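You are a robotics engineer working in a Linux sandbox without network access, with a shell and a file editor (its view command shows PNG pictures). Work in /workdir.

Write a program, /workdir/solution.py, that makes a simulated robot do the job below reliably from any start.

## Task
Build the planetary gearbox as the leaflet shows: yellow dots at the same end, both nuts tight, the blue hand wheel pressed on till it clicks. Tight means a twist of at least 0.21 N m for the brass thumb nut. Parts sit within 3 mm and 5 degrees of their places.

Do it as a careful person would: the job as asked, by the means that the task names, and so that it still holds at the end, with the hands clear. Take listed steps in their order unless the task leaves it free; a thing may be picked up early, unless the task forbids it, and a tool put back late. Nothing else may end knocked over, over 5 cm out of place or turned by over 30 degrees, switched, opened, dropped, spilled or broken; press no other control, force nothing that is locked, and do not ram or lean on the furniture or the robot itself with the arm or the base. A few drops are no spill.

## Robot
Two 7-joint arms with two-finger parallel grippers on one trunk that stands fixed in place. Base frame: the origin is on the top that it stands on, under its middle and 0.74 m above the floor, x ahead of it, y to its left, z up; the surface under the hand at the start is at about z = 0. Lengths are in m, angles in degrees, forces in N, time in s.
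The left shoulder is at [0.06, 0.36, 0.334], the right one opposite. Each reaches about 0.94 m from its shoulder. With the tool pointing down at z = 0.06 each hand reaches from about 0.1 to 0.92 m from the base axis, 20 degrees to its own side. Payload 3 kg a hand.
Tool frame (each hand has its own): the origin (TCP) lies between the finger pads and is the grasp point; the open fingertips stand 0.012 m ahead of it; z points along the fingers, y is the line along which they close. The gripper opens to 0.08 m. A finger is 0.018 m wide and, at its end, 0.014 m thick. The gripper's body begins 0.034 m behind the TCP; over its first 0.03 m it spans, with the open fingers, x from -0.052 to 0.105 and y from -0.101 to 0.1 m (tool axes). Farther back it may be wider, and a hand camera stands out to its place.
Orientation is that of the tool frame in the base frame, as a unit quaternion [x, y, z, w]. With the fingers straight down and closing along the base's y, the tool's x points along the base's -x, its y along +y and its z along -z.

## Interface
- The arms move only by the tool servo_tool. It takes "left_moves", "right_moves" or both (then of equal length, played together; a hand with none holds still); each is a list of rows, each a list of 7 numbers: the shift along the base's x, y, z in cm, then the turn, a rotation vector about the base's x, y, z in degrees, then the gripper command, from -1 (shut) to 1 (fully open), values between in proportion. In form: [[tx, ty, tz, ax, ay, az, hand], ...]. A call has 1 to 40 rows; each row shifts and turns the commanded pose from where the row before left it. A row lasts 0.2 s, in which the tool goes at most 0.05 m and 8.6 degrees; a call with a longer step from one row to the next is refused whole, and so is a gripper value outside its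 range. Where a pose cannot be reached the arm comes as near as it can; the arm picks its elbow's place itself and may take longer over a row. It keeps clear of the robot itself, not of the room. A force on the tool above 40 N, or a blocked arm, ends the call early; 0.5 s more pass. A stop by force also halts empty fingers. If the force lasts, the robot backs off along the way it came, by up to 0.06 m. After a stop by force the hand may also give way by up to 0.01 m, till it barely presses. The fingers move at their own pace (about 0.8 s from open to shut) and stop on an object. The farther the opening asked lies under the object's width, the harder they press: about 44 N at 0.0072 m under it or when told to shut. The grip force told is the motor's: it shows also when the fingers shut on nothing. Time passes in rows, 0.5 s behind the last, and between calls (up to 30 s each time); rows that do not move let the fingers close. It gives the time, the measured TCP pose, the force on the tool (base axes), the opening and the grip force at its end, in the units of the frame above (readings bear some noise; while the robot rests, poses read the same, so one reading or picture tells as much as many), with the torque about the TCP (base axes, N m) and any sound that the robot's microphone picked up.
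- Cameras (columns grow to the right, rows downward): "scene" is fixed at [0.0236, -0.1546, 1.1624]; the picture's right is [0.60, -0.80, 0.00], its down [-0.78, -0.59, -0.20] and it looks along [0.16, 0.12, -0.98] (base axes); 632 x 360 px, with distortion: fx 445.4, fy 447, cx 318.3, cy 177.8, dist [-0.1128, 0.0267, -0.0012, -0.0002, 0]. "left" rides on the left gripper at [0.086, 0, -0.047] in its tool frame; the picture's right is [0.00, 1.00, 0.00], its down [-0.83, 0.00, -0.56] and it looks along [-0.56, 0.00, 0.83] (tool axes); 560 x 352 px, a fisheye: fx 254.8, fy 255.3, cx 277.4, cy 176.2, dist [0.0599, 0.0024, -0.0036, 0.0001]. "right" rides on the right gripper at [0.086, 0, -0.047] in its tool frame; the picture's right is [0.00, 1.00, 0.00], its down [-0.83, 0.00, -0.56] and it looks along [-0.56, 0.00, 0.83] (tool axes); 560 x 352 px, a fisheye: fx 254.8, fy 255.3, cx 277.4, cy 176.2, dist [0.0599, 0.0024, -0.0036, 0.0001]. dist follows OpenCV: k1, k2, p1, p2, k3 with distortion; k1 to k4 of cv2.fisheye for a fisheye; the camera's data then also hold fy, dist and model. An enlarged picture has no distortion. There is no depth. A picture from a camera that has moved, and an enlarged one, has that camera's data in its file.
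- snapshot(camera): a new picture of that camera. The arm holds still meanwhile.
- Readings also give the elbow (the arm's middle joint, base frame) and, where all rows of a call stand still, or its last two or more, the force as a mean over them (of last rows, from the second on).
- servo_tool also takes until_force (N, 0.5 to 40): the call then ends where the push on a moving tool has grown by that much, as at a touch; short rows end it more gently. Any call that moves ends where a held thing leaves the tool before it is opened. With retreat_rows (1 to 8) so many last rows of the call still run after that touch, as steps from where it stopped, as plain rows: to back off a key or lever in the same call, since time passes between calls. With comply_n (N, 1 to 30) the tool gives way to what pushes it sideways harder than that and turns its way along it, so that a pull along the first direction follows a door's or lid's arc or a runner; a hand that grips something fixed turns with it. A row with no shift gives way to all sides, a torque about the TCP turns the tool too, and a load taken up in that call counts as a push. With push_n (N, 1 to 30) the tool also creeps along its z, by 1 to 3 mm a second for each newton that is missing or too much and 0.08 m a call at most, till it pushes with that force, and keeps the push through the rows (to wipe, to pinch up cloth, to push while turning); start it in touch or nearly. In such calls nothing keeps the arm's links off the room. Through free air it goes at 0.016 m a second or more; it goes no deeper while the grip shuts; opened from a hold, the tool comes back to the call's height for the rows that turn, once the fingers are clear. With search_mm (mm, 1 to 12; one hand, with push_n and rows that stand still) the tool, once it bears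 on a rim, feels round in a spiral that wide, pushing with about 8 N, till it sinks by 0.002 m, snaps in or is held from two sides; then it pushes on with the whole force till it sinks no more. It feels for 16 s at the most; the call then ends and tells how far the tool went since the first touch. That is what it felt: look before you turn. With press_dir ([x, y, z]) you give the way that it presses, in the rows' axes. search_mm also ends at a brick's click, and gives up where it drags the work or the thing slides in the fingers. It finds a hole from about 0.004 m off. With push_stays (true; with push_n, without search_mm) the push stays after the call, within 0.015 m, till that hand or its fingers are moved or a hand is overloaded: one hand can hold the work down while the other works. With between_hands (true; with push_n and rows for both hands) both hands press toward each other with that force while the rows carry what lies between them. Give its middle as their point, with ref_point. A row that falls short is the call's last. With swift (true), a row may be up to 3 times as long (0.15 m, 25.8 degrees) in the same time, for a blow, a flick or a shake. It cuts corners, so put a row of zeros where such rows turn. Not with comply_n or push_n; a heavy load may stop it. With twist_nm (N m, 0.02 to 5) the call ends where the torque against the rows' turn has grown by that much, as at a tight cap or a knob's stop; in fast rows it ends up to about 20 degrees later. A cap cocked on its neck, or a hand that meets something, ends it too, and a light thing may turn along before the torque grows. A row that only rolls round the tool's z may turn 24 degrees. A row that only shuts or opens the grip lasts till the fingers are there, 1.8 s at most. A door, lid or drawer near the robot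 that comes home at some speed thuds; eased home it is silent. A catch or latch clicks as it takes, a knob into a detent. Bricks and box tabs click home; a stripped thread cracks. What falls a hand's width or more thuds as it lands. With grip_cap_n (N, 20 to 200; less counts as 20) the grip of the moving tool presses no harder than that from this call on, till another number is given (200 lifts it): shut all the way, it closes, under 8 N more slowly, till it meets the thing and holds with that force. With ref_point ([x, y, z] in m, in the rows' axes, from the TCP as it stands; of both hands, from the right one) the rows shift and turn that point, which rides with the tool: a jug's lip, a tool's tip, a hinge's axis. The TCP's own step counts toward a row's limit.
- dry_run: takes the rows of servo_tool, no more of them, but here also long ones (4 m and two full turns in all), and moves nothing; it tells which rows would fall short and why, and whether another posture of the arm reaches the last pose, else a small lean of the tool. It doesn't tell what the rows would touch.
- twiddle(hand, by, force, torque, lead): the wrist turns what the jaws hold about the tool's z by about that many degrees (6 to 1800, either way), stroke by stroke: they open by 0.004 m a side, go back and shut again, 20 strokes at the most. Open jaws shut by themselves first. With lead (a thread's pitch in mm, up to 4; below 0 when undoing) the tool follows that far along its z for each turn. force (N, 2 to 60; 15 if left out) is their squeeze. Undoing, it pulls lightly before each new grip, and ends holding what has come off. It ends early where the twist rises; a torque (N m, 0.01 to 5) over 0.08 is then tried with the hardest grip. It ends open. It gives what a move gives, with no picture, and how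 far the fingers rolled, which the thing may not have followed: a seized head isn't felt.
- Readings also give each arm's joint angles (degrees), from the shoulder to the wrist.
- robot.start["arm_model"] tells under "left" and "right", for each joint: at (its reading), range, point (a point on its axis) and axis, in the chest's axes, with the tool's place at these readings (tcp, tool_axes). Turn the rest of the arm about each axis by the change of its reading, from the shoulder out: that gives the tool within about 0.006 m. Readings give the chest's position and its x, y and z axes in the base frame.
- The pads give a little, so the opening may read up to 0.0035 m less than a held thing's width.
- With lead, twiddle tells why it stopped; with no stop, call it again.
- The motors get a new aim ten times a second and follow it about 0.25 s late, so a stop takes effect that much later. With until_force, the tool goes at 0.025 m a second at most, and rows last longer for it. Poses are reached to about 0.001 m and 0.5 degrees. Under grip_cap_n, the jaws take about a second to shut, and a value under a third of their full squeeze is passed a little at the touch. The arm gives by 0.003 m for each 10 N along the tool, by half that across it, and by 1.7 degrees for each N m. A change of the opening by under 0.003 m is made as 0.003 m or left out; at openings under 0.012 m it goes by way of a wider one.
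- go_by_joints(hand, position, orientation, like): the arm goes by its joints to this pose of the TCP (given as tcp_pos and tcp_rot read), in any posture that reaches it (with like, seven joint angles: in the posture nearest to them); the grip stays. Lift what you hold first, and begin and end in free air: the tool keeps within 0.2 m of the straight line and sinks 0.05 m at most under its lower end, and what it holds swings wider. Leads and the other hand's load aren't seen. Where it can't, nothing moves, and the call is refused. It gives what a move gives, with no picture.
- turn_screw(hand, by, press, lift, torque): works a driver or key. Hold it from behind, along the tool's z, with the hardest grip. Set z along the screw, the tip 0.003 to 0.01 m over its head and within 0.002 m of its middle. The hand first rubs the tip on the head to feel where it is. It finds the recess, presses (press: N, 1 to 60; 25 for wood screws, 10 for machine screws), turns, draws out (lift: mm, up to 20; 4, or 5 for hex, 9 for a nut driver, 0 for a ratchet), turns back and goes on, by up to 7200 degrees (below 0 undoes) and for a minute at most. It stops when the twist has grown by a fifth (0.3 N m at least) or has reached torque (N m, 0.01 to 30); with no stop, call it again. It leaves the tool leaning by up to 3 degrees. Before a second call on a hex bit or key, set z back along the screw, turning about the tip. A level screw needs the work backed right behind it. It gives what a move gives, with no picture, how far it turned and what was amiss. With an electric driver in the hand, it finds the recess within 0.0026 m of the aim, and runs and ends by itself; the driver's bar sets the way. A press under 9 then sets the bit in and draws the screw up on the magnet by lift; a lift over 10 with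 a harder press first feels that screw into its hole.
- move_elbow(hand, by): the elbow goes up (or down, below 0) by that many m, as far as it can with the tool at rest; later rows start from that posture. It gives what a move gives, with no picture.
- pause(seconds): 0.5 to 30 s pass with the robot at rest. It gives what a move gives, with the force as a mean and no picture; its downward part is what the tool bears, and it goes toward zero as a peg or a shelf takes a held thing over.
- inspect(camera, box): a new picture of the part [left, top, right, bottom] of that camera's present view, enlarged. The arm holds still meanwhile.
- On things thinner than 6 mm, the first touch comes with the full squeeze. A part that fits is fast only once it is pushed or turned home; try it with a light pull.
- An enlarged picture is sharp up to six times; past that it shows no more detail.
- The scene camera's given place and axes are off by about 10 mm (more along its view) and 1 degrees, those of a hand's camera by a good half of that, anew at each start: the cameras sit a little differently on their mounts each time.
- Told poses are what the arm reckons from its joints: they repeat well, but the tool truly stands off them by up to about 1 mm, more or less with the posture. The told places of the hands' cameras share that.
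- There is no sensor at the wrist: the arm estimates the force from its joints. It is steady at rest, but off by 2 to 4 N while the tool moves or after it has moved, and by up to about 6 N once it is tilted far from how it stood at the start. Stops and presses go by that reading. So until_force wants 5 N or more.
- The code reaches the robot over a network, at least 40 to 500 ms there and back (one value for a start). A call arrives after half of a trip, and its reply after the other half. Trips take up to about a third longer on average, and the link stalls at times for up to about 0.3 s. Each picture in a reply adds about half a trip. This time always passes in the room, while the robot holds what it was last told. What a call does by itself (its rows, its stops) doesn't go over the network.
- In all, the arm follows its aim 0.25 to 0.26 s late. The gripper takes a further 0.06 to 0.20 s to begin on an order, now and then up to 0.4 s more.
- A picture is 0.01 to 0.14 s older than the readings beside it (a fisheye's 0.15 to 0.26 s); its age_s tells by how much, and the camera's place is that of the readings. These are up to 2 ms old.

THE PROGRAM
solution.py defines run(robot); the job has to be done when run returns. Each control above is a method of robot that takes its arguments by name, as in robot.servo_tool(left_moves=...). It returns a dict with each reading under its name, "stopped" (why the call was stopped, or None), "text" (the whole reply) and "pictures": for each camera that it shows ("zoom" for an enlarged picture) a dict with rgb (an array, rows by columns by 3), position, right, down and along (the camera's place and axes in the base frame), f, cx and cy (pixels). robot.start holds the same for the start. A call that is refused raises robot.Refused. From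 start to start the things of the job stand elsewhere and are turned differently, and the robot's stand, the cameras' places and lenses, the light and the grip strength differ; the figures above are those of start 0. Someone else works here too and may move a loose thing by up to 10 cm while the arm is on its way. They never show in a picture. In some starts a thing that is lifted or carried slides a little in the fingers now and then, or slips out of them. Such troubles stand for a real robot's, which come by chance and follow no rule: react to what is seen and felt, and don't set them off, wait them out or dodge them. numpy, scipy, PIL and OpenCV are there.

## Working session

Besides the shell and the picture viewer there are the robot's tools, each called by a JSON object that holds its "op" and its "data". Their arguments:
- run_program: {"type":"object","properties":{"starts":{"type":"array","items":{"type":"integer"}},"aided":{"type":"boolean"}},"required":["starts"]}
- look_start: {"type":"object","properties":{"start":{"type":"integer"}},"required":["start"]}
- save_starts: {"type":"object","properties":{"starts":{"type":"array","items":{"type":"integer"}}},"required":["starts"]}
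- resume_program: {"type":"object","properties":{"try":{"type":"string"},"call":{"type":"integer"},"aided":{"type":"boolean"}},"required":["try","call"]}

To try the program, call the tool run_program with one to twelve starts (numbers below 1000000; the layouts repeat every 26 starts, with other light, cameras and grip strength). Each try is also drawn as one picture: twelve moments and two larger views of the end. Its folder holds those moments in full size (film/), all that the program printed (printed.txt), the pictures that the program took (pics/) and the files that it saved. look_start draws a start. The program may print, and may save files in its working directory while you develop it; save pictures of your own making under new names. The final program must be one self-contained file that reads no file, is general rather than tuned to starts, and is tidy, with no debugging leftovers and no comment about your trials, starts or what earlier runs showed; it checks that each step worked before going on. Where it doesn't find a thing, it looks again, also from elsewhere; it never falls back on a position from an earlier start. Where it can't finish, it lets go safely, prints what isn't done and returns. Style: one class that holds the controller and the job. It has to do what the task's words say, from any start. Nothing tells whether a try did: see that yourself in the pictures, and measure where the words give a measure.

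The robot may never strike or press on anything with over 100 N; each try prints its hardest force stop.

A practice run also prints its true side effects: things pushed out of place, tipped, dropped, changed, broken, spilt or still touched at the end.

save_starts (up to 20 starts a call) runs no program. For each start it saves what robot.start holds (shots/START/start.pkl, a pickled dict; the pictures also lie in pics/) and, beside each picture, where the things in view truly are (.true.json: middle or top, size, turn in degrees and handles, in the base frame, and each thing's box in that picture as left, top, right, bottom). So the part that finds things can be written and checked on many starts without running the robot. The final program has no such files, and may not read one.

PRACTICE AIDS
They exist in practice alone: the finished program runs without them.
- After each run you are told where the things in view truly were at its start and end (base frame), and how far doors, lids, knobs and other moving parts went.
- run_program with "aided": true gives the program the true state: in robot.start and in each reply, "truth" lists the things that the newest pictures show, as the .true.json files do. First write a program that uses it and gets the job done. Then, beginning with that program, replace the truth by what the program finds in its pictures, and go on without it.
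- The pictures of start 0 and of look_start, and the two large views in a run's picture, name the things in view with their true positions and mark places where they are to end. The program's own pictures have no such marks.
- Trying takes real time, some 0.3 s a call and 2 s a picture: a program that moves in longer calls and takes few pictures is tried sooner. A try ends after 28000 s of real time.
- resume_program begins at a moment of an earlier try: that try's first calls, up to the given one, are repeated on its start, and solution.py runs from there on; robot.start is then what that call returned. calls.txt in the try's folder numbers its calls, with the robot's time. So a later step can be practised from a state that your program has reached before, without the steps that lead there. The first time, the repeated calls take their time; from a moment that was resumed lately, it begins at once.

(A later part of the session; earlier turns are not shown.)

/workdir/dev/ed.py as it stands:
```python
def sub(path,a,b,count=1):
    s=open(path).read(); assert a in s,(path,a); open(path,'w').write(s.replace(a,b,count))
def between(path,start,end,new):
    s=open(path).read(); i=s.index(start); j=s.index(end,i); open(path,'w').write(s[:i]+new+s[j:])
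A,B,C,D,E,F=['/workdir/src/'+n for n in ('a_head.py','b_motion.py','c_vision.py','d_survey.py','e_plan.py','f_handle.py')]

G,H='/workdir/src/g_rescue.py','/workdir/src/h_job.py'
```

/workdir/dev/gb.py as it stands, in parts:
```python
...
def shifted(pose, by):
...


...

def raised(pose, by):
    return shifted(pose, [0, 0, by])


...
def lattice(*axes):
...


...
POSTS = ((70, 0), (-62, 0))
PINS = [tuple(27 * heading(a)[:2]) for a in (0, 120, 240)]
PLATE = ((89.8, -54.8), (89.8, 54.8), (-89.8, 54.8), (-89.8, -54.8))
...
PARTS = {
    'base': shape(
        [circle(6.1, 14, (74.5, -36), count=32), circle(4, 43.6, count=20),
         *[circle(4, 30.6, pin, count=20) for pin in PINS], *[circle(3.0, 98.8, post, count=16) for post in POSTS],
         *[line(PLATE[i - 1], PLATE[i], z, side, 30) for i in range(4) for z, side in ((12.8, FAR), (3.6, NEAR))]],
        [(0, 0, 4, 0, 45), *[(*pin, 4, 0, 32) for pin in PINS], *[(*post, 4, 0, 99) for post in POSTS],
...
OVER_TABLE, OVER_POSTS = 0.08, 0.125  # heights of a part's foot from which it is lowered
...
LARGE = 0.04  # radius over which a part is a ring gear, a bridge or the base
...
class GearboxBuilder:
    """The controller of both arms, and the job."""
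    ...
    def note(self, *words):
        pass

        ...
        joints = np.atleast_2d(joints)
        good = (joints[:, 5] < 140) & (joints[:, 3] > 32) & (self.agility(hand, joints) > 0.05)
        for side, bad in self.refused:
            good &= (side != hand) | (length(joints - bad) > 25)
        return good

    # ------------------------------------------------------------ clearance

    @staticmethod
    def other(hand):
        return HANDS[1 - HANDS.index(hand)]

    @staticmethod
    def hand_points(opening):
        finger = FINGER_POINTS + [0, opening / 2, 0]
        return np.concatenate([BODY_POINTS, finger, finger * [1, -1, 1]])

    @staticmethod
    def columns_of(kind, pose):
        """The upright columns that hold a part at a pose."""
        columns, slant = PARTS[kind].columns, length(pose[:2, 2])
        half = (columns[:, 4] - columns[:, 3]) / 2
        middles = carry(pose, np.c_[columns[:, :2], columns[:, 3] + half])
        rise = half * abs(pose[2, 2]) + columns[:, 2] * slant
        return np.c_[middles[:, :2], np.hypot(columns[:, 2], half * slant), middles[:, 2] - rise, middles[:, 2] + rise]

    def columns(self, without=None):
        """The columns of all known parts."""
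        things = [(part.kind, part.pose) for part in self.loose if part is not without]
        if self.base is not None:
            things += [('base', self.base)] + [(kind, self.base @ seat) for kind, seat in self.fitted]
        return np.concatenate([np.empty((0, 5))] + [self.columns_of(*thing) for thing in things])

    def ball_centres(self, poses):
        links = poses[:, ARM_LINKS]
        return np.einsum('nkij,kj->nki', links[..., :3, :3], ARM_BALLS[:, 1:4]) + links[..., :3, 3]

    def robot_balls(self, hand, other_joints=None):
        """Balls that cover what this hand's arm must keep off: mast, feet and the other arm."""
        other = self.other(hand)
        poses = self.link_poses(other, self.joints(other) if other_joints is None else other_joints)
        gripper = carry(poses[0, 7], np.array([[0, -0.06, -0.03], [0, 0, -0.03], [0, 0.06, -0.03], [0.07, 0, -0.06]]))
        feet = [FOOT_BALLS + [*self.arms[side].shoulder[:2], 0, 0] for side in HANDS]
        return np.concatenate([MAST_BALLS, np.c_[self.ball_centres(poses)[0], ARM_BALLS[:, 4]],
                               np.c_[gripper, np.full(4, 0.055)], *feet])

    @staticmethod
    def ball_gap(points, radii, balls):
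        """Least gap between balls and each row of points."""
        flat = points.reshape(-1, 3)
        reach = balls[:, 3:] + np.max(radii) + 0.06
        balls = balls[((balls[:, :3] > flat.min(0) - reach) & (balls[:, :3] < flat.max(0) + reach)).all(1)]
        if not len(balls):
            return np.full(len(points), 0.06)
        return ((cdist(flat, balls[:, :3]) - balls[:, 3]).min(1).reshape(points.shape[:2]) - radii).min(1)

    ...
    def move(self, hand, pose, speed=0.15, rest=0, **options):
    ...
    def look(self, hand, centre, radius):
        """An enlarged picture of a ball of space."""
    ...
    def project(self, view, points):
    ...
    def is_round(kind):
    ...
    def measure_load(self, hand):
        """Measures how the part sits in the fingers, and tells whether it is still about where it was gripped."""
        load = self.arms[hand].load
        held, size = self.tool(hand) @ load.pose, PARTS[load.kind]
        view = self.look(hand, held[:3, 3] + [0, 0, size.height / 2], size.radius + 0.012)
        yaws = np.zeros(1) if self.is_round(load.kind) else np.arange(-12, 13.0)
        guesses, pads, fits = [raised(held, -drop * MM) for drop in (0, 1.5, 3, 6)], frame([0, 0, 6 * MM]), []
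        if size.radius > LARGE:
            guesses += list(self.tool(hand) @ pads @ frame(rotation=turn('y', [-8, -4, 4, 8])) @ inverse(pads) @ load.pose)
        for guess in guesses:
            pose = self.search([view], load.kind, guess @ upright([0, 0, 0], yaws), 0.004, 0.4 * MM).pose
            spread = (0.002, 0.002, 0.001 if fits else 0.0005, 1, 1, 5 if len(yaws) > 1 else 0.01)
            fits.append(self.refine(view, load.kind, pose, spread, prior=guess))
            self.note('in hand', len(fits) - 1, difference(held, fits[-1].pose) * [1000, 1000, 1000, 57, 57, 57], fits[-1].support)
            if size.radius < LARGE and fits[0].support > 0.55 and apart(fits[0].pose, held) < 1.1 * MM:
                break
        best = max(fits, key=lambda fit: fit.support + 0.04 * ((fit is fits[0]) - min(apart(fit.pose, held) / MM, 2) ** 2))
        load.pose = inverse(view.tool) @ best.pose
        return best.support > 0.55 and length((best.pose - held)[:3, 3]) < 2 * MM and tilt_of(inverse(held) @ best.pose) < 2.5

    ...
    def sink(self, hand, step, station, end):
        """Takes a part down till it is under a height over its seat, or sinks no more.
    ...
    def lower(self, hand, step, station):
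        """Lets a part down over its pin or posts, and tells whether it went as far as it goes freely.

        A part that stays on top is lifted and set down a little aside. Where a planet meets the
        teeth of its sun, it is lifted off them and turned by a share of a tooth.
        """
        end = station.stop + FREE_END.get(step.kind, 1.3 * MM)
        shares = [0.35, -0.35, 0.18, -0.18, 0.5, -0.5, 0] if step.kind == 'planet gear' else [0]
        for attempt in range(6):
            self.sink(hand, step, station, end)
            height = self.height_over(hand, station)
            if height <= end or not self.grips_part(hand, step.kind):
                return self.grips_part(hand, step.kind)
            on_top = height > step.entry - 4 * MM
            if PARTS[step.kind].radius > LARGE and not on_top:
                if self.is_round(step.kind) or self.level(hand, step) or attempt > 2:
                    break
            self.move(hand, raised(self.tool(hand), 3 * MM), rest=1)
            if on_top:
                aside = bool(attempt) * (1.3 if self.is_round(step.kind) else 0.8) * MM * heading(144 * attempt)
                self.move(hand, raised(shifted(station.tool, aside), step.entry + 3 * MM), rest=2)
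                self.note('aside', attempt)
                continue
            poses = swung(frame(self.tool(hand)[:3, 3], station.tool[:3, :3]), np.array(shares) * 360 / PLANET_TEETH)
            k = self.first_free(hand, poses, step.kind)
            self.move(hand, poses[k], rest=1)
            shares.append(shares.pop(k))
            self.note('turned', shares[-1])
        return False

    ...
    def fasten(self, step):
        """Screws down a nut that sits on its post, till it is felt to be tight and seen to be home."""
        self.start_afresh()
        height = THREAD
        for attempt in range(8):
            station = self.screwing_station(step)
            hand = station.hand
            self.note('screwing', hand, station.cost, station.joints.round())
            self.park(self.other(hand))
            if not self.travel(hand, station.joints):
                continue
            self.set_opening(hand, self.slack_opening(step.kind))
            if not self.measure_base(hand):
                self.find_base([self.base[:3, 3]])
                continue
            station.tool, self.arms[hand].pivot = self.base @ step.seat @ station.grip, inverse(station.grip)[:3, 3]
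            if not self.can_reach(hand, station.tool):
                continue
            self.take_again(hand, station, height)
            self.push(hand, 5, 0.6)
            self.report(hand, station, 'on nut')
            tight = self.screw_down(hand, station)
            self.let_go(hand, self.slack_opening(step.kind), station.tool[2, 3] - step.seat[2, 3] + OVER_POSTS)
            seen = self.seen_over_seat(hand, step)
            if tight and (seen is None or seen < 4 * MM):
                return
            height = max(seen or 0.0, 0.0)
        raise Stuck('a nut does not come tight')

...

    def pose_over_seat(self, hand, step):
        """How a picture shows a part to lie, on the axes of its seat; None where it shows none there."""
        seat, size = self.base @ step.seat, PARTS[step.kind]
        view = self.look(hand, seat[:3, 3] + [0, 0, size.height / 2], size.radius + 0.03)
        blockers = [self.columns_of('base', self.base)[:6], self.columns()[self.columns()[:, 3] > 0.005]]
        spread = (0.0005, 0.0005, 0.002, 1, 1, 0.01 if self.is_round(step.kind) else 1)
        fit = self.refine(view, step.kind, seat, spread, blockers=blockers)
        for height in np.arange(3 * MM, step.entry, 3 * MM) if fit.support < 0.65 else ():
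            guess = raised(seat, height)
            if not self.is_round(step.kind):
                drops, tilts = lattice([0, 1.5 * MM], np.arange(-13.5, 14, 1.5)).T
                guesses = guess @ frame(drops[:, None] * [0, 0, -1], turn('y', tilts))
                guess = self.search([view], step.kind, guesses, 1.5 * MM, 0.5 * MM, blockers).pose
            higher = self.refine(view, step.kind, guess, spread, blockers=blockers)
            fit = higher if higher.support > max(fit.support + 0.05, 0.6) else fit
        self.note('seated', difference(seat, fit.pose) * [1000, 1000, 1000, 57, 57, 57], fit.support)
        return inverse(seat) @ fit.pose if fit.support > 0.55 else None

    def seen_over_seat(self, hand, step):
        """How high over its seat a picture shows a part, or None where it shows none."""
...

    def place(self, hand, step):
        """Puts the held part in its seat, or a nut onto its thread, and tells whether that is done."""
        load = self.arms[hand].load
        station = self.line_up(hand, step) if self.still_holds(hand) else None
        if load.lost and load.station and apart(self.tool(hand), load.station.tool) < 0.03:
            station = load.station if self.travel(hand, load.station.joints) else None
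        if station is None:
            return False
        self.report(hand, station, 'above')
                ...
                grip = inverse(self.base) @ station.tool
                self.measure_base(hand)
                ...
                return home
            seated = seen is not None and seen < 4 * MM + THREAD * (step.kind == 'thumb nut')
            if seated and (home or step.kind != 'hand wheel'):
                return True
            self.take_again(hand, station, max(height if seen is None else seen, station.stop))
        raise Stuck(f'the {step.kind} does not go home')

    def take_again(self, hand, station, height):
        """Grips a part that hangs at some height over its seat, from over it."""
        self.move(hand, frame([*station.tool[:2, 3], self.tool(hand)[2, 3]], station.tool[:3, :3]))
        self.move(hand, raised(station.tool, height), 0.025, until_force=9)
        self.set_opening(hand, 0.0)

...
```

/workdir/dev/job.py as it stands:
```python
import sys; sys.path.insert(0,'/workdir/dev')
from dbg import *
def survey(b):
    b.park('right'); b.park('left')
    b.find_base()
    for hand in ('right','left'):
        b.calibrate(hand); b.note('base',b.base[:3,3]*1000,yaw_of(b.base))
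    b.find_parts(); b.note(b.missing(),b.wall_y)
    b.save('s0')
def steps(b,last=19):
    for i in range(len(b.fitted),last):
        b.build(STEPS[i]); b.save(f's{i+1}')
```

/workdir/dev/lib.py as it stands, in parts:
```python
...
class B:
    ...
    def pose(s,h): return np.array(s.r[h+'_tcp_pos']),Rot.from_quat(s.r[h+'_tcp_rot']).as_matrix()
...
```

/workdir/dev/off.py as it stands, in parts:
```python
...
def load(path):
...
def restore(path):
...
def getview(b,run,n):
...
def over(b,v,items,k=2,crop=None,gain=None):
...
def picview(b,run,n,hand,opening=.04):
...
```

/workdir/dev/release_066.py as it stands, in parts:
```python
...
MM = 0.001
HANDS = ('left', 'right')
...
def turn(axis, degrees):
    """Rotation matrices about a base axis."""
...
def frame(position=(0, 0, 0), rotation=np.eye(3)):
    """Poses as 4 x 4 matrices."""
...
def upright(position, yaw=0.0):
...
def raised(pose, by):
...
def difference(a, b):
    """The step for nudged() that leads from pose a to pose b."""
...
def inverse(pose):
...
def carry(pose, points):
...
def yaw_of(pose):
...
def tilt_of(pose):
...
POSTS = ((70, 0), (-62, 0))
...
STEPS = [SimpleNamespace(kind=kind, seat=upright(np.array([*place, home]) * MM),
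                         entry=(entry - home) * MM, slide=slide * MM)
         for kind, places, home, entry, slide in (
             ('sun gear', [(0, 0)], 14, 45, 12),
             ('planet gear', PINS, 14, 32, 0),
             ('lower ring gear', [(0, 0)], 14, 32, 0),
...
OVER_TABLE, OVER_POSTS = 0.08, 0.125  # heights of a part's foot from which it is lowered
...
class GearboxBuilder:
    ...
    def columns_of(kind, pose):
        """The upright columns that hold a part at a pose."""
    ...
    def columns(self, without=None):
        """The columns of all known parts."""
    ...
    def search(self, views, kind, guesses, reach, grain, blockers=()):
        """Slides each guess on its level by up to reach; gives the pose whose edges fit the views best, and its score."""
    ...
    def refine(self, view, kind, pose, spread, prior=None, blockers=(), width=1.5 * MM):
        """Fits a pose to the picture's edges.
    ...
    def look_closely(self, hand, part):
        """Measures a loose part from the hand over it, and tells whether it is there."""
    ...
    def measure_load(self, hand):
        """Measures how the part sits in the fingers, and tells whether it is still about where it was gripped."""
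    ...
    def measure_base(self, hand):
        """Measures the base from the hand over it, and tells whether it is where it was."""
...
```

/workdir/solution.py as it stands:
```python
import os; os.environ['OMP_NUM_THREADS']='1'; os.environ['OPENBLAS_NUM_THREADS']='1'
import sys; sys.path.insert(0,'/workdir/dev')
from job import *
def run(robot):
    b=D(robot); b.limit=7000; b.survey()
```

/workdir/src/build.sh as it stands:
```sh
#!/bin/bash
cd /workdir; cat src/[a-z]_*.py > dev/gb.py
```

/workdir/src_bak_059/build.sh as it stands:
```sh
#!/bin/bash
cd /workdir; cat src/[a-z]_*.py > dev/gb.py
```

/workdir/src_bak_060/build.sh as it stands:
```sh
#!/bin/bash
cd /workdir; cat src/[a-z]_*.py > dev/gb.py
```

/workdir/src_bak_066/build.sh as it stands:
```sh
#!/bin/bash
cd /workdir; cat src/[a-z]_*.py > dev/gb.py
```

{"op": "run_program", "data": {"starts": [1017], "aided": true}}

```text
start 1017: the program ran to its end; ended at 117 s after 69 calls; force stops 0; side effects: none; picture: runs/067_start1017/film.png
truly, at the start (base frame, m): gearbox base middle [0.114, -0.16, 0.049], turned -100.0 degrees; sun gear middle [0.178, 0.083, 0.01], turned -27.0 degrees; planet gear middle [0.282, 0.182, 0.01], turned 104.0 degrees; planet gear middle [0.08, 0.108, 0.01], turned 31.0 degrees; planet gear middle [0.349, 0.356, 0.01], turned -1.0 degrees; planet gear middle [0.341, 0.06, 0.01], turned 40.0 degrees; planet gear middle [0.251, 0.126, 0.01], turned -163.0 degrees; planet gear middle [0.198, 0.285, 0.01], turned 178.0 degrees; lower ring gear middle [0.444, 0.214, 0.032], turned -179.0 degrees; upper ring gear middle [0.551, -0.392, 0.027], turned -139.0 degrees; pin bridge middle [0.441, -0.07, 0.013], turned -101.0 degrees; bearing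 bridge middle [0.318, -0.087, 0.004], turned 89.0 degrees; spacer sleeve middle [0.251, -0.204, 0.013], turned 11.0 degrees; spacer sleeve middle [0.193, -0.354, 0.013], turned -81.0 degrees; spacer sleeve middle [0.233, -0.032, 0.013], turned 76.0 degrees; spacer sleeve middle [0.349, -0.332, 0.013], turned -151.0 degrees
truly, at the end (base frame, m): gearbox base middle [0.114, -0.16, 0.049], turned -100.0 degrees; sun gear middle [0.178, 0.083, 0.01], turned -27.0 degrees; planet gear middle [0.282, 0.182, 0.01], turned 104.0 degrees; planet gear middle [0.08, 0.108, 0.01], turned 31.0 degrees; planet gear middle [0.349, 0.356, 0.01], turned -1.0 degrees; planet gear middle [0.341, 0.06, 0.01], turned 40.0 degrees; planet gear middle [0.251, 0.126, 0.01], turned -163.0 degrees; planet gear middle [0.198, 0.285, 0.01], turned 178.0 degrees; lower ring gear middle [0.444, 0.214, 0.032], turned -179.0 degrees; upper ring gear middle [0.551, -0.392, 0.027], turned -139.0 degrees; pin bridge middle [0.441, -0.07, 0.013], turned -101.0 degrees; bearing bridge middle [0.318, -0.087, 0.004], turned 89.0 degrees; spacer sleeve middle [0.251, -0.204, 0.013], turned 11.0 degrees; spacer sleeve middle [0.193, -0.354, 0.013], turned -81.0 degrees; spacer sleeve middle [0.233, -0.032, 0.013], turned 76.0 degrees; spacer sleeve middle [0.349, -0.332, 0.013], turned -151.0 degrees
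```

```bash
cd /workdir; cp dev/release_066.py solution.py; cat > /tmp/t4.py <<'E'
import sys; sys.path.insert(0,'dev')
from off import *
b=restore('runs/067_start1017/s0.pkl'); run='066_start1017'
part=next(p for p in b.loose if p.kind=='bearing bridge')
b.fitted=[(s.kind,s.seat) for s in STEPS[:14]]; b.loose=[]; step=STEPS[14]
b.note=lambda *w:print('   ',*w)
# which hand
for hand in HANDS:
    v=picview(b,run,527,hand,.063); print(hand,v.tool[:3,3]*1000,yaw_of(v.tool),tilt_of(v.tool))
hand=sys.argv[1]
v=picview(b,run,527,hand,.063); b.look=lambda *a:v
print(b.look_closely(hand,part),part.pose[:3,3]*1000,yaw_of(part.pose))
tool=raised(v.tool,-OVER_TABLE); held=inverse(tool)@part.pose; print('held',held[:3,3]*1000,yaw_of(part.pose)-yaw_of(tool)); held[1,3]=0
v=picview(b,run,537,hand,.0465); b.tool=lambda h:v.tool
print('tool',v.tool[:3,3]*1000,yaw_of(v.tool),tilt_of(v.tool))
b.arms[hand].load=SimpleNamespace(kind=step.kind,pose=held)
print(b.measure_load(hand)); load=b.arms[hand].load; ims=[over(b,v,[(step.kind,v.tool@load.pose,(0,255,0))],k=1)]
v=picview(b,run,538,hand,.0465); print(b.measure_base(hand),b.base[:3,3]*1000,yaw_of(b.base))
ims.append(over(b,v,[(step.kind,v.tool@load.pose,(0,255,0)),('base',b.base,(255,0,255))],k=1))
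st=b.base@step.seat@inverse(load.pose); print('station',st[:3,3]*1000,yaw_of(st),tilt_of(st))
for n in (545,550,554):
    v=picview(b,run,n,hand,.0465); print(n,(v.tool-st)[:3,3]*1000,difference(st,v.tool)[3:]*57.3)
    seat=b.base@step.seat; best=None
    blockers = [b.columns_of('base', b.base)[:6], b.columns()[b.columns()[:, 3] > 0.005]]
    g=raised(seat,.018)@upright([0,0,0],np.arange(-8,9,2.))[:,None]@frame(rotation=turn('y',np.arange(-15,1,1.5)))
    f=b.search([v],step.kind,g.reshape(-1,4,4),.006,.6*MM,blockers); r=b.refine(v,step.kind,f.pose,(.002,.002,.003,3,3,3),blockers=blockers)
    print(f.score,difference(seat,r.pose)*U,r.support,carry(inverse(seat)@r.pose,np.c_[POSTS,[0,0]]*MM).ravel()*1000)
    if n==545: ims.append(over(b,v,[(step.kind,r.pose,(0,255,0)),('base',b.base,(255,0,255))],k=1))
cv2.imwrite('/tmp/m.png',np.hstack(ims))
E
OMP_NUM_THREADS=1 python3 /tmp/t4.py left | head -3;
```

```text
left [318.17 -91.96  94.27] -61.35387337294344 179.91568363787604
right [317.79 -91.54  94.83] -61.35387337294344 179.91568363787604
    close bearing bridge [ 0.29 -1.43 -0.  ] 0.9223849
```

```bash
cd /workdir; OMP_NUM_THREADS=1 python3 /tmp/t4.py right 2>&1| grep close; OMP_NUM_THREADS=1 python3 /tmp/t4.py left
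```

```text
    close bearing bridge [ -6.66 -11.3    0.  ] 0.37906235
left [318.17 -91.96  94.27] -61.35387337294344 179.91568363787604
right [317.79 -91.54  94.83] -61.35387337294344 179.91568363787604
    close bearing bridge [ 0.29 -1.43 -0.  ] 0.9223849
True [317.66 -92.48  -0.  ] 89.30515024052262
held [-0.2  -0.71 14.27] 150.65902361346605
tool [ 112.89 -158.41  139.17] 109.4206477604032 179.9242971651172
    in hand 0 [-0.41 -0.35  0.48 -0.64  0.14  0.  ] 0.6810272
    in hand 1 [-0.06 -0.27  0.4   0.36 -0.49  0.42] 0.6789849
    in hand 2 [-1.72 -1.34 -0.83 -0.44 -0.11 -0.12] 0.44701454
    in hand 3 [-3.89  0.99 -4.93  0.25 -0.73 -6.17] 0.29124153
    in hand 4 [-1.06 -0.54  0.13 -4.37  6.34 -6.04] 0.38057366
    in hand 5 [-1.31 -0.37  0.75 -1.84  2.64 -2.1 ] 0.45599726
    in hand 6 [  1.23   0.3    0.17   2.51  -3.07 -11.2 ] 0.40417296
    in hand 7 [ 1.79  0.58  0.7   3.46 -6.12 -8.59] 0.39050815
True
    base [-0.38 -2.32  0.07  0.   -0.05 -0.01] 0.9977969
True [ 112.24 -159.24    0.  ] -99.9828660439578
station [ 112.45 -159.83   85.99] 109.35773597138396 179.42326591143723
545 [-0.34  1.07 13.97] [-0.2   0.22  0.35]
0.2892679944872245 [ 4.02  2.43 17.91  1.98 -8.18  0.69] 0.2962825 [ 73.3    3.09  27.88 -57.35   1.84   9.07]
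550 [ 1.53  1.42 15.23] [-0.25 -0.22 -0.6 ]
0.25671808433661736 [ 1.67  2.75 17.22  0.49 -9.34  1.69] 0.26349038 [ 70.71   4.75  28.59 -59.48   0.97   7.15]
554 [ 1.11  1.6  14.09] [ 0.02 -0.06  0.04]
0.25376063618345496 [  5.36   4.51  17.77   2.55 -11.31   1.92] 0.3044602 [ 73.96   6.54  31.54 -55.4    2.71   5.57]
```

View /tmp/m.png

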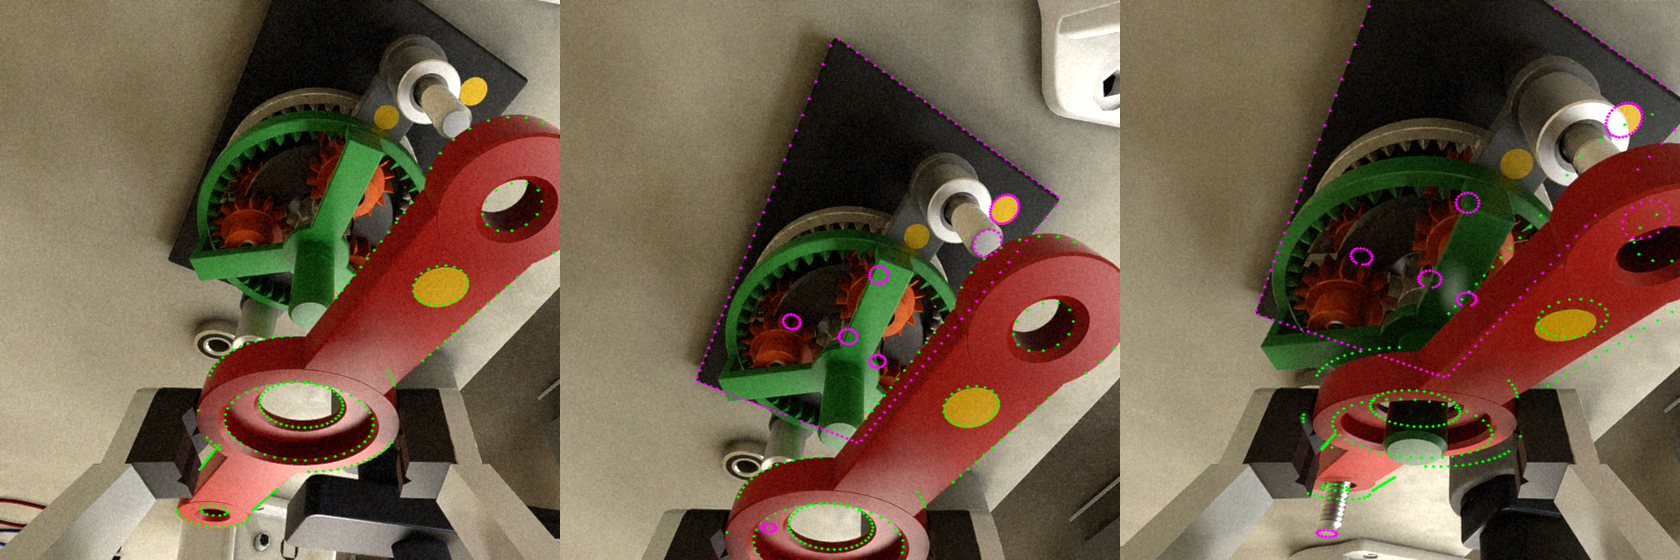

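```bash
cd /workdir; python3 - <<'E'
import re,glob,numpy as np
np.set_printoptions(precision=2,suppress=True,linewidth=200)
rows={}
for f in sorted(glob.glob('runs/05[67]_*/log.txt')+glob.glob('runs/048_*/log.txt')):
    kind=None; L=open(f).read().split('\n')
    for i,l in enumerate(L):
        m=re.search(r'PLAN (\w+ \w+)',l)
        if m: kind=m.group(1)
        if ' above ' in l and kind and 'bridge' in kind:
            a=np.array(re.findall(r'-?\d+\.\d*',l.split('above')[1])[:9],float)
            d=[np.array(re.findall(r'-?\d+\.\d*',x.split('down')[1])[:12],float) for x in L[i+1:i+7] if ' down ' in x]
            print(f[5:17],kind[:3],a[[0,1,5]],'|',d[0][[0,1,5]] if d else '',(d[0][6:9]-a[6:9]) if d else '',[x[2] for x in d])
E
```

```text
048_start31/ pin [ 0.01  0.32 -0.1 ] | [ 0.41 -0.08 -0.21] [ 0.5 -0.8  2. ] [np.float64(52.83), np.float64(32.23), np.float64(19.53), np.float64(7.53), np.float64(0.23)]
048_start31/ bea [ 0.2   0.39 -0.16] | [ 0.2  -0.11 -0.16] [-1.  -1.8 -0.5] [np.float64(22.59), np.float64(6.89), np.float64(0.99)]
048_start33/ pin [-0.15  0.25 -0.08] | [-0.05  0.25 -0.08] [ 0.  -0.7  0.1] [np.float64(53.03), np.float64(6.93), np.float64(0.03)]
048_start33/ bea [ 0.21 -0.55 -0.11] | [ 0.01  0.15 -0.22] [-0.7  1.8  0.1] [np.float64(22.0), np.float64(15.1), np.float64(11.4), np.float64(7.9), np.float64(4.1), np.float64(1.2)]
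048_start37/ pin [ 0.18  0.41 -0.22] | [ 0.28  0.11 -0.07] [-1.  -1.5  1.2] [np.float64(52.46), np.float64(30.96), np.float64(17.56), np.float64(9.96), np.float64(7.56), np.float64(4.96)]
048_start37/ bea [-0.31  0.78 -0.25] | [ 0.09 -0.02 -0.3 ] [-0.1  0.1  0.9] [np.float64(21.45), np.float64(7.75), np.float64(-0.35)]
048_start38/ pin [ 0.34  0.32 -0.06] | [ 0.44  0.12 -0.06] [-0.6 -1.4  2.1] [np.float64(52.04), np.float64(4.34), np.float64(0.14)]
048_start38/ bea [-0.07 -0.24  0.03] | [0.13 0.06 0.03] [ 0.1  0.5 -0.6] [np.float64(21.79), np.float64(-0.51)]
048_start45/ pin [-0.41  0.52 -0.01] | [ 0.09  0.12 -0.38] [ 2.2 -2.   1.3] [np.float64(53.15), np.float64(33.65), np.float64(16.25), np.float64(10.35), np.float64(7.75), np.float64(5.25)]
048_start48/ pin [ 0.15 -0.17 -0.18] | [ 0.05 -0.27 -0.18] [1.1 0.7 0.8] [np.float64(52.77), np.float64(7.77), np.float64(0.37)]
048_start50/ pin [0.03 0.03 0.17] | [ 0.03 -0.37  0.17] [-1.1 -1.4  0. ] [np.float64(52.65), np.float64(12.55), np.float64(0.25)]
048_start50/ bea [ 0.54 -0.07  0.03] | [ 0.54 -0.17  0.13] [ 0.  -0.3 -0.3] [np.float64(21.91), np.float64(3.41), np.float64(-0.19)]
048_start52/ pin [-0.08 -0.21 -0.04] | [ 0.12  0.19 -0.15] [0.9 0.2 0.9] [np.float64(53.14), np.float64(9.14), np.float64(0.34)]
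048_start52/ bea [-0.05 -0.05  0.17] | [-0.05 -0.25  0.33] [-0.3 -1.3  0.6] [np.float64(21.83), np.float64(-0.47)]
048_start65/ pin [0.11 0.01 0.03] | [ 0.61  0.11 -0.13] [ 3.6  0.6 -0.1] [np.float64(52.93), np.float64(0.23)]
056_start100 pin [-0.09 -0.42 -0.01] | [-0.09 -0.22 -0.01] [-0.6  0.4  0.2] [np.float64(53.63), np.float64(23.53), np.float64(0.63)]
056_start100 bea [-0.27 -0.18  0.12] | [-0.07 -0.08  0.12] [ 0.7  0.  -1. ] [np.float64(21.93), np.float64(0.23)]
056_start102 pin [-0.66  0.08 -0.04] | [-0.06  0.08 -0.04] [-1.6  0.6  1. ] [np.float64(52.78), np.float64(37.68), np.float64(30.58), np.float64(26.68), np.float64(19.28), np.float64(10.18)]
056_start102 bea [-0.28  0.3   0.21] | [-0.08  0.2   0.21] [ 0.  -0.7  0.3] [np.float64(21.27), np.float64(7.97), np.float64(1.67), np.float64(-0.43)]
056_start81/ pin [0.22 0.11 0.12] | [0.22 0.31 0.12] [ 0.4 -0.7  0.2] [np.float64(53.11), np.float64(0.71)]
056_start81/ bea [-0.02  0.16 -0.07] | [ 0.18 -0.04 -0.18] [ 0.3  0.8 -0.1] [np.float64(21.89), np.float64(1.99), np.float64(-0.61)]
056_start86/ pin [-0.51 -0.15  0.05] | [-0.21 -0.35  0.05] [-0.6  0.6 -0.6] [np.float64(53.51), np.float64(13.91), np.float64(0.21)]
056_start86/ bea [ 0.09  0.62 -0.3 ] | [-0.11  0.32  0.14] [0.  0.9 1.9] [np.float64(22.92), np.float64(18.12), np.float64(16.62), np.float64(17.42)]
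056_start93/ pin [0.04 0.57 0.08] | [-0.26  0.27  0.08] [ 1.2 -1.7  0.2] [np.float64(53.56), np.float64(0.66)]
056_start93/ bea [ 0.   -0.41 -0.1 ] | [ 0.    0.39 -0.1 ] [ 0.3 -0.9  2. ] [np.float64(21.44), np.float64(-0.26)]
056_start95/ pin [-0.08 -0.24 -0.06] | [ 0.12  0.46 -0.06] [0.9 0.  0.1] [np.float64(52.36), np.float64(4.06), np.float64(0.26)]
056_start95/ bea [-0.05  0.44 -0.1 ] | [-0.25  0.04 -0.1 ] [-0.5  0.2 -0.2] [np.float64(22.68), np.float64(3.58), np.float64(-0.02)]
056_start97/ pin [-0.01  0.44  0.04] | [0.09 0.24 0.04] [1.1 1.6 3.1] [np.float64(52.59), np.float64(10.29), np.float64(2.89), np.float64(1.89), np.float64(0.49)]
056_start97/ bea [0.09 0.07 0.22] | [0.09 0.37 0.22] [ 0.6  0.6 -1.3] [np.float64(22.31), np.float64(-0.29)]
056_start99/ pin [-0.39 -0.42 -0.11] | [ 0.41 -0.02 -0.11] [ 0.2 -2.4 -0.3] [np.float64(52.61), np.float64(26.51), np.float64(26.51), np.float64(26.11), np.float64(26.01)]
056_start99/ pin [-0.31  0.21  0.14] | [0.29 0.01 0.14] [-0.1  0.2 -0.4] [np.float64(51.99), np.float64(45.59), np.float64(45.29), np.float64(45.39), np.float64(45.29)]
056_start99/ pin [0.36 0.18 0.11] | [ 0.26  0.18 -0.25] [ 2.8  0.1 -0.8] [np.float64(53.44), np.float64(45.14), np.float64(44.94), np.float64(45.04)]
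056_start99/ pin [ 0.4   0.32 -0.15] | [ 0.4   0.12 -0.15] [-0.5  0.3 -0.9] [np.float64(52.66), np.float64(25.86), np.float64(25.86), np.float64(25.76)]
056_start99/ pin [ 0.6   0.08 -0.13] | [ 0.6   0.08 -0.12] [2.7 2.1 0.8] [np.float64(53.17), np.float64(26.97), np.float64(26.77), np.float64(26.77)]
056_start99/ pin [0.36 0.44 0.21] | [0.46 0.14 0.06] [ 0.5 -0.3  0.5] [np.float64(52.65), np.float64(41.75), np.float64(26.05), np.float64(26.15), np.float64(25.85)]
056_start99/ pin [0.67 0.   0.02] | [0.67 0.1  0.02] [-1.1 -0.7  0.2] [np.float64(52.61), np.float64(47.01), np.float64(45.21), np.float64(44.91), np.float64(25.71)]
056_start99/ pin [-0.03  0.27  0.02] | [ 0.67 -0.13  0.17] [-0.8 -0.7  0.9] [np.float64(52.13), np.float64(25.73), np.float64(25.53), np.float64(25.63)]
057_start81/ pin [ 0.25 -0.29  0.17] | [ 0.15 -0.09  0.17] [0.6 0.6 0.3] [np.float64(52.87), np.float64(0.37)]
057_start81/ bea [-0.15  0.14  0.29] | [-0.15  0.04  0.29] [1.4 0.5 0.8] [np.float64(22.2), np.float64(8.1), np.float64(1.9), np.float64(-0.0)]
057_start86/ pin [0.15 0.1  0.03] | [0.35 0.2  0.03] [-0.6 -0.9  0.1] [np.float64(52.82), np.float64(8.82), np.float64(0.72)]
057_start86/ bea [-0.17  0.08 -0.09] | [-0.17  0.18 -0.09] [-0.1 -0.1  0.5] [np.float64(21.42), np.float64(5.92), np.float64(-0.28)]
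057_start95/ pin [-0.25 -0.09 -0.14] | [ 0.25 -0.09 -0.14] [ 0.5  0.3 -0.4] [np.float64(52.6), np.float64(19.8), np.float64(1.2)]
057_start95/ bea [-0.08  0.61 -0.23] | [ 0.02  0.21 -0.34] [-0.7 -1.2 -0.1] [np.float64(21.54), np.float64(8.94), np.float64(2.34), np.float64(-0.46)]
057_start96/ pin [-0.62  0.36  0.09] | [-0.12 -0.04 -0.02] [ 0.2 -2.1 -0.6] [np.float64(53.49), np.float64(13.09), np.float64(1.09)]
057_start96/ bea [ 0.35 -0.24  0.03] | [-0.05 -0.04 -0.08] [-0.4 -1.2 -0.9] [np.float64(21.82), np.float64(-0.28)]
057_start97/ pin [-0.1   0.04  0.15] | [-0.4  -0.16  0.15] [ 0.   1.6 -1.8] [np.float64(52.94), np.float64(0.24)]
057_start97/ bea [-0.28 -0.18 -0.04] | [-0.48  0.02 -0.04] [0.1 0.  0.1] [np.float64(21.14), np.float64(-0.26)]
057_start99/ pin [ 0.    0.04 -0.14] | [ 0.2   0.24 -0.25] [ 1.4  1.3 -0.1] [np.float64(52.92), np.float64(0.02)]
057_start99/ bea [0.08 0.37 0.33] | [-0.02 -0.03  0.08] [-2.9 -1.7  0.3] [np.float64(21.01), np.float64(-0.69)]
```

```bash
cd /workdir; cat > /tmp/t5.py <<'E'
import sys; sys.path.insert(0,'dev')
from off import *
ims=[]
for sv,run,hand,n1,n2 in (('067_start1017','066_start1017','left',537,538),('062_start1008','060_start1008','right',529,530)):
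    b=restore(f'runs/{sv}/s0.pkl'); b.fitted=[(s.kind,s.seat) for s in STEPS[:14]]; b.loose=[]; step=STEPS[14]; b.note=lambda *w:None
    v=picview(b,run,n1,hand,.0465); b.look=lambda *a:v; b.tool=lambda h:v.tool
    held=inverse(v.tool)@raised(b.base@step.seat,OVER_POSTS-step.seat[2,3]); held[:3,3]=[0,0,.014]
    b.arms[hand].load=SimpleNamespace(kind=step.kind,pose=held); b.measure_load(hand); load=b.arms[hand].load; v1=v
    v=picview(b,run,n2,hand,.0465); b.measure_base(hand); b.measure_base(hand)
    for vv,kind,pose,pt,r in ((v,'base',b.base,[.07,0,.0988],40),(v,step.kind,v.tool@load.pose,[.07,0,.007],80),(v1,step.kind,v.tool@load.pose,[-.062,0,.007],50)):
        c=b.project(vv,carry(pose,np.array([pt])))[0].astype(int); k=400//(2*r)+1
        im=over(b,vv,[(kind,pose,(255,0,255))],k=k); im=cv2.copyMakeBorder(im,r*k,r*k,r*k,r*k,0)[c[1]*k:(c[1]+2*r)*k,c[0]*k:(c[0]+2*r)*k]
        ims.append(cv2.resize(im,(400,400)))
cv2.imwrite('/tmp/m.png',np.vstack([np.hstack(ims[:3]),np.hstack(ims[3:])]))
E
OMP_NUM_THREADS=1 python3 /tmp/t5.py
```

```text
(no output)
```

View /tmp/m.png

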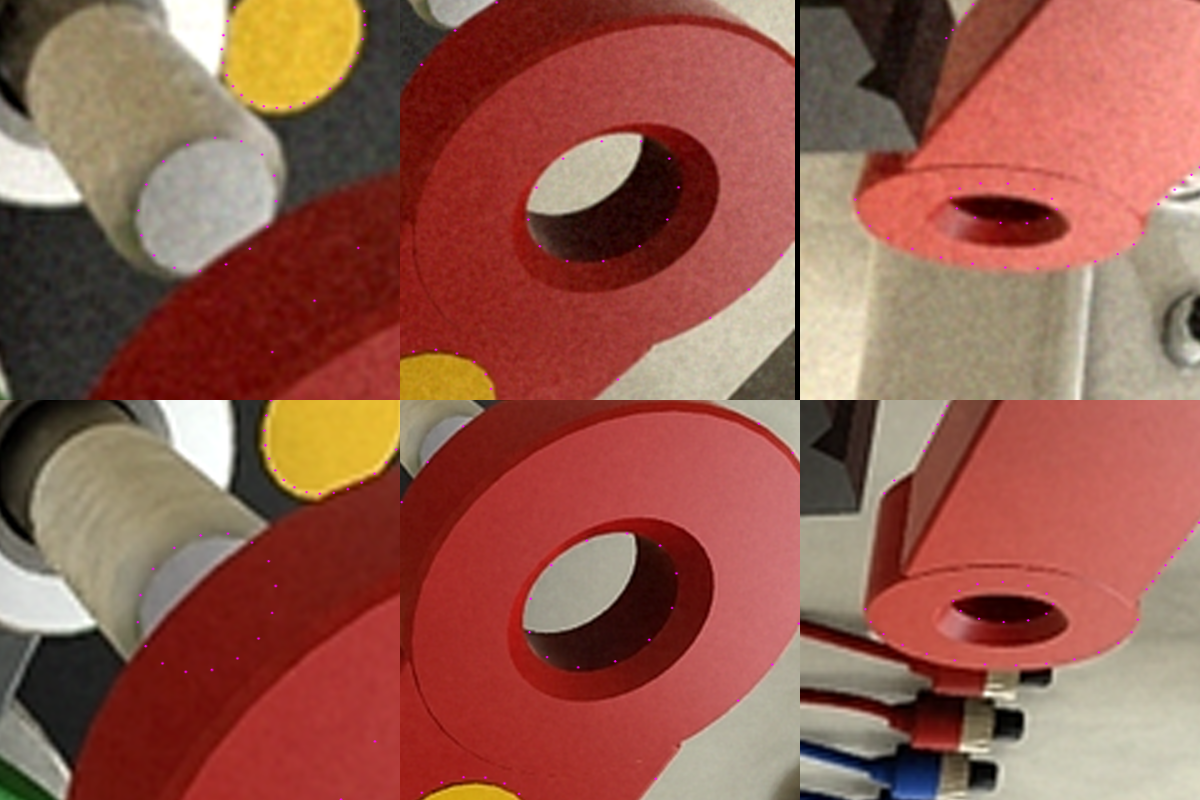

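```bash
cd /workdir; python3 - <<'E'
import sys; sys.path.insert(0,'dev')
from ed import *
s=open(F).read()
a=s.index("    def pose_over_seat"); z=s.index("    def place(self")
s=s[:a]+'''    @staticmethod
    def hanging(step):
        """Poses on the axes of its seat in which a bridge may hang on the posts, or on one and the tip of the other."""
        x, height, yaw, tilt = lattice([post[0] * MM for post in POSTS], np.arange(0, step.entry, 3 * MM),
                                       np.arange(-6, 7, 2), np.arange(0, 14, 1.5)).T
        poses = frame(np.c_[x, 0 * x, height], turn('z', yaw) @ turn('y', np.sign(x) * tilt)) @ frame(np.outer(x, [-1, 0, 0]))
        top = carry(poses, HOLES)[..., 2].max(1) - step.entry
        return poses[(top < 3 * MM) & ((yaw == 0) | (top > -5 * MM))]

    def pose_over_seat(self, hand, step, guesses=()):
        """How a picture shows a part to lie, on the axes of its seat; None where it shows none there."""
        seat, size, rounded = self.base @ step.seat, PARTS[step.kind], self.is_round(step.kind)
        view = self.look(hand, seat[:3, 3] + [0, 0, size.height / 2], size.radius + 0.03)
        blockers = [self.columns_of('base', self.base)[:6], self.columns()[self.columns()[:, 3] > 0.005]]
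        spread = (0.0005, 0.0005, 0.002, 1, 1, 0.01 if rounded else 1)
        fit = self.refine(view, step.kind, seat, spread, blockers=blockers)
        if fit.support < 0.65:
            starts = [raised(seat, height) for height in np.arange(3 * MM, step.entry, 3 * MM)] if rounded else [
                self.search([view], step.kind, poses, 2 * MM, 0.5 * MM, blockers).pose
                for poses in (guesses, seat @ self.hanging(step)) if len(poses)]
            for start in starts:
                higher = self.refine(view, step.kind, start, spread, blockers=blockers)
                fit = higher if higher.support > max(fit.support + 0.05, 0.6 if rounded else 0) else fit
        self.note('seated', difference(seat, fit.pose) * [1000, 1000, 1000, 57, 57, 57], fit.support)
        return inverse(seat) @ fit.pose if fit.support > (0.55 if rounded else 0.45) else None

    def level(self, hand, step, station):
        """Turns a gripped bridge that hangs tilted on the posts about its higher hole, and tells whether it was tilted."""
        for attempt in range(3):
            seat = self.base @ step.seat
            guesses = self.tool(hand) @ rolled(np.arange(-16, 17.0)) @ inverse(station.tool) @ seat
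            pose = self.pose_over_seat(hand, step, guesses)
            if pose is None or tilt_of(pose) < 2.5:
                return attempt > 0
            self.arms[hand].aim, top = self.tool(hand), carry(pose, HOLES)[:, 2].max()
            self.move(hand, raised(seat, top) @ inverse(seat @ pose) @ self.tool(hand), 0.006, rest=1, comply_n=3)
            self.note('levelled', self.now[hand + '_force'], self.now[hand + '_wrist_torque'], self.now[hand + '_width'])
        return True

'''+s[z:]
open(F,'w').write(s)
sub(F,"""        guesses, pads, fits = [raised(held, -drop * MM) for drop in (0, 1.5, 3, 6)], frame([0, 0, 6 * MM]), []
        if size.radius > LARGE:
            guesses += list(self.tool(hand) @ pads @ frame(rotation=turn('y', [-8, -4, 4, 8])) @ inverse(pads) @ load.pose)
""","""        guesses, fits = [raised(held, -drop * MM) for drop in (0, 1.5, 3, 6)], []
        if size.radius > LARGE:
            guesses += list(self.tool(hand) @ rolled([-8, -4, 4, 8]) @ load.pose)
""")
sub(A,"""def raised(pose, by):""",'''def rolled(degrees):
    """Turns, on the tool's axes, about the line between the pads."""
    return frame([0, 0, 8 * MM], turn('y', degrees)) @ frame([0, 0, -8 * MM])


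def raised(pose, by):''')
sub(A,"""PINS = [""","""HOLES = np.c_[POSTS, [0, 0]] * MM  # of a bridge
PINS = [""")
sub(F,"""        for attempt in range(6):
            self.sink(hand, step, station, end)
""","""        if not self.is_round(step.kind):
            self.sink(hand, step, station, step.entry - 4 * MM)
            if self.level(hand, step, station):
                return False
        for attempt in range(6):
            self.sink(hand, step, station, end)
""")
sub(F,"self.level(hand, step) or attempt","self.level(hand, step, station) or attempt")
sub(F,"""            self.take_again(hand, station, height)
""","""            self.take_again(hand, raised(station.tool, height))
""")
sub(F,"""            seen = self.seen_over_seat(hand, step)
            if tight and (seen is None or seen < 4 * MM):
                return
            height = max(seen or 0.0, 0.0)
""","""            seen = self.pose_over_seat(hand, step)
            height = 0.0 if seen is None else max(seen[2, 3], 0.0)
            if tight and height < 4 * MM:
                return
""")
sub(F,"""            seen = self.seen_over_seat(hand, step)
            if seen is None and (home""","""            seen = self.pose_over_seat(hand, step)
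            if seen is None and (home""")
sub(F,"seated = seen is not None and seen < 4 * MM","seated = seen is not None and seen[2, 3] < 4 * MM")
sub(F,"""            self.take_again(hand, station, max(height if seen is None else seen, station.stop))
""","""            shift = [0, 0, height] if seen is None else self.base[:3, :3] @ seen[:3, 3]
            self.take_again(hand, shifted(station.tool, [*shift[:2], max(shift[2], station.stop)]))
""")
sub(F,'''    def take_again(self, hand, station, height):
        """Grips a part that hangs at some height over its seat, from over it."""
        self.move(hand, frame([*station.tool[:2, 3], self.tool(hand)[2, 3]], station.tool[:3, :3]))
        self.move(hand, raised(station.tool, height), 0.025, until_force=9)
''','''    def take_again(self, hand, tool):
        """Grips a part on the gearbox at a tool pose, from over it."""
        self.move(hand, frame([*tool[:2, 3], self.tool(hand)[2, 3]], tool[:3, :3]))
        self.move(hand, tool, 0.025, until_force=9)
''')
E
bash src/build.sh; grep -n seen_over_seat src/*.py
cat > /tmp/t6.py <<'E'
import sys; sys.path.insert(0,'dev')
from off import *
ims=[]; step=STEPS[14]
print(len(GearboxBuilder.hanging(step)),len(GearboxBuilder.hanging(STEPS[7])))
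def prep(sv,run,hand,n1,n2):
    b=restore(f'runs/{sv}/s0.pkl'); b.fitted=[(s.kind,s.seat) for s in STEPS[:14]]; b.loose=[]; b.note=lambda *w:None
    b.look=lambda *a:b.v; b.tool=lambda h:b.v.tool
    b.v=picview(b,run,n1,hand,.0465)
    held=inverse(b.v.tool)@raised(b.base@step.seat,OVER_POSTS-step.seat[2,3]); held[:3,3]=[0,0,.014]
    b.arms[hand].load=SimpleNamespace(kind=step.kind,pose=held); b.measure_load(hand); load=b.arms[hand].load
    b.v=picview(b,run,n2,hand,.0465); b.measure_base(hand); b.measure_base(hand); b.arms[hand].load=None
    b.note=lambda *w:print('  ',*w)
    return b,load
def test(b,load,hand,held=True):
    t=time.time(); g=b.v.tool@rolled(np.arange(-16,17.))@load.pose if held else ()
    p=b.pose_over_seat(hand,step,g); print('      ',round(time.time()-t,1),p is not None and (tilt_of(p),carry(p,HOLES).ravel()*1000))
    ims.append(cv2.resize(over(b,b.v,[(step.kind,b.base@step.seat@p,(0,255,0))] if p is not None else [],k=1),(420,420)))
b,load=prep('067_start1017','066_start1017','left',537,538)
for n in (545,550,554,558): b.v=picview(b,'066_start1017',n,'left',.0465); test(b,load,'left')
b.v=picview(b,'066_start1017',562,'left',.053); b.measure_base('left'); b.v=picview(b,'066_start1017',563,'left',.053); test(b,load,'left',False)
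b,load=prep('062_start1008','060_start1008','right',529,530)
for n in (486,488): b.v=getview(b,'063_start1008',n); test(b,load,'right')
b.v=getview(b,'064_start1008',501); b.measure_base('right'); test(b,load,'right',False)
cv2.imwrite('/tmp/m.png',np.vstack([np.hstack(ims[:4]),np.hstack(ims[4:])]))
E
OMP_NUM_THREADS=1 python3 /tmp/t6.py
```

```text
406 610
   seated [-1.21  0.1  13.92  5.17 -8.    0.27] 0.5848553
       3.7 (np.float64(9.574377229590858), array([ 68.1 ,  -0.01,  23.71, -62.6 ,   0.2 ,   5.25]))
   seated [-1.75  1.77 15.16  5.85 -8.98  1.46] 0.55426097
       3.9 (np.float64(10.773192209051665), array([ 67.37,   3.  ,  26.21, -62.96,   0.69,   5.37]))
   seated [-3.73  1.43 13.94  5.23 -8.9   0.47] 0.49080545
       3.0 (np.float64(10.379497567634667), array([ 65.42,   1.49,  24.83, -64.97,   1.37,   4.29]))
   seated [-4.53  1.79 13.22  4.83 -9.33  0.69] 0.4688162
       3.2 (np.float64(10.559860710123788), array([ 64.54,   2.15,  24.64, -65.7 ,   1.48,   3.1 ]))
   base [ 0.16  0.35 -0.19 -0.01 -0.01  0.22] 0.78190315
   seated [  1.08   4.16  13.39   0.   -10.79   3.5 ] 0.6035437
       3.0 (np.float64(10.842608637251399), array([ 69.7 ,   8.43,  26.55, -59.69,   0.38,   1.73]))
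   seated [ 1.36 -1.38 16.35 -2.42  7.67 -0.5 ] 0.8291517
       3.1 (np.float64(8.085570712255908), array([ 70.72,  -2.19,   6.97, -60.08,  -0.65,  24.66]))
   seated [ 0.69  0.82 23.6  -2.5   1.88 -1.71] 0.8238863
       2.7 (np.float64(3.146867722947959), array([ 70.62,  -1.33,  21.33, -61.25,   2.73,  25.61]))
   base [  5.14 -10.92  -0.21  -0.02   0.    -5.  ] 0.5368267
   seated [-1.92 -2.17 13.44  0.22 10.26  1.48] 0.94724816
       2.5 (np.float64(10.315544297918441), array([ 66.93,  -0.34,   0.91, -62.9 ,  -3.79,  24.53]))
```

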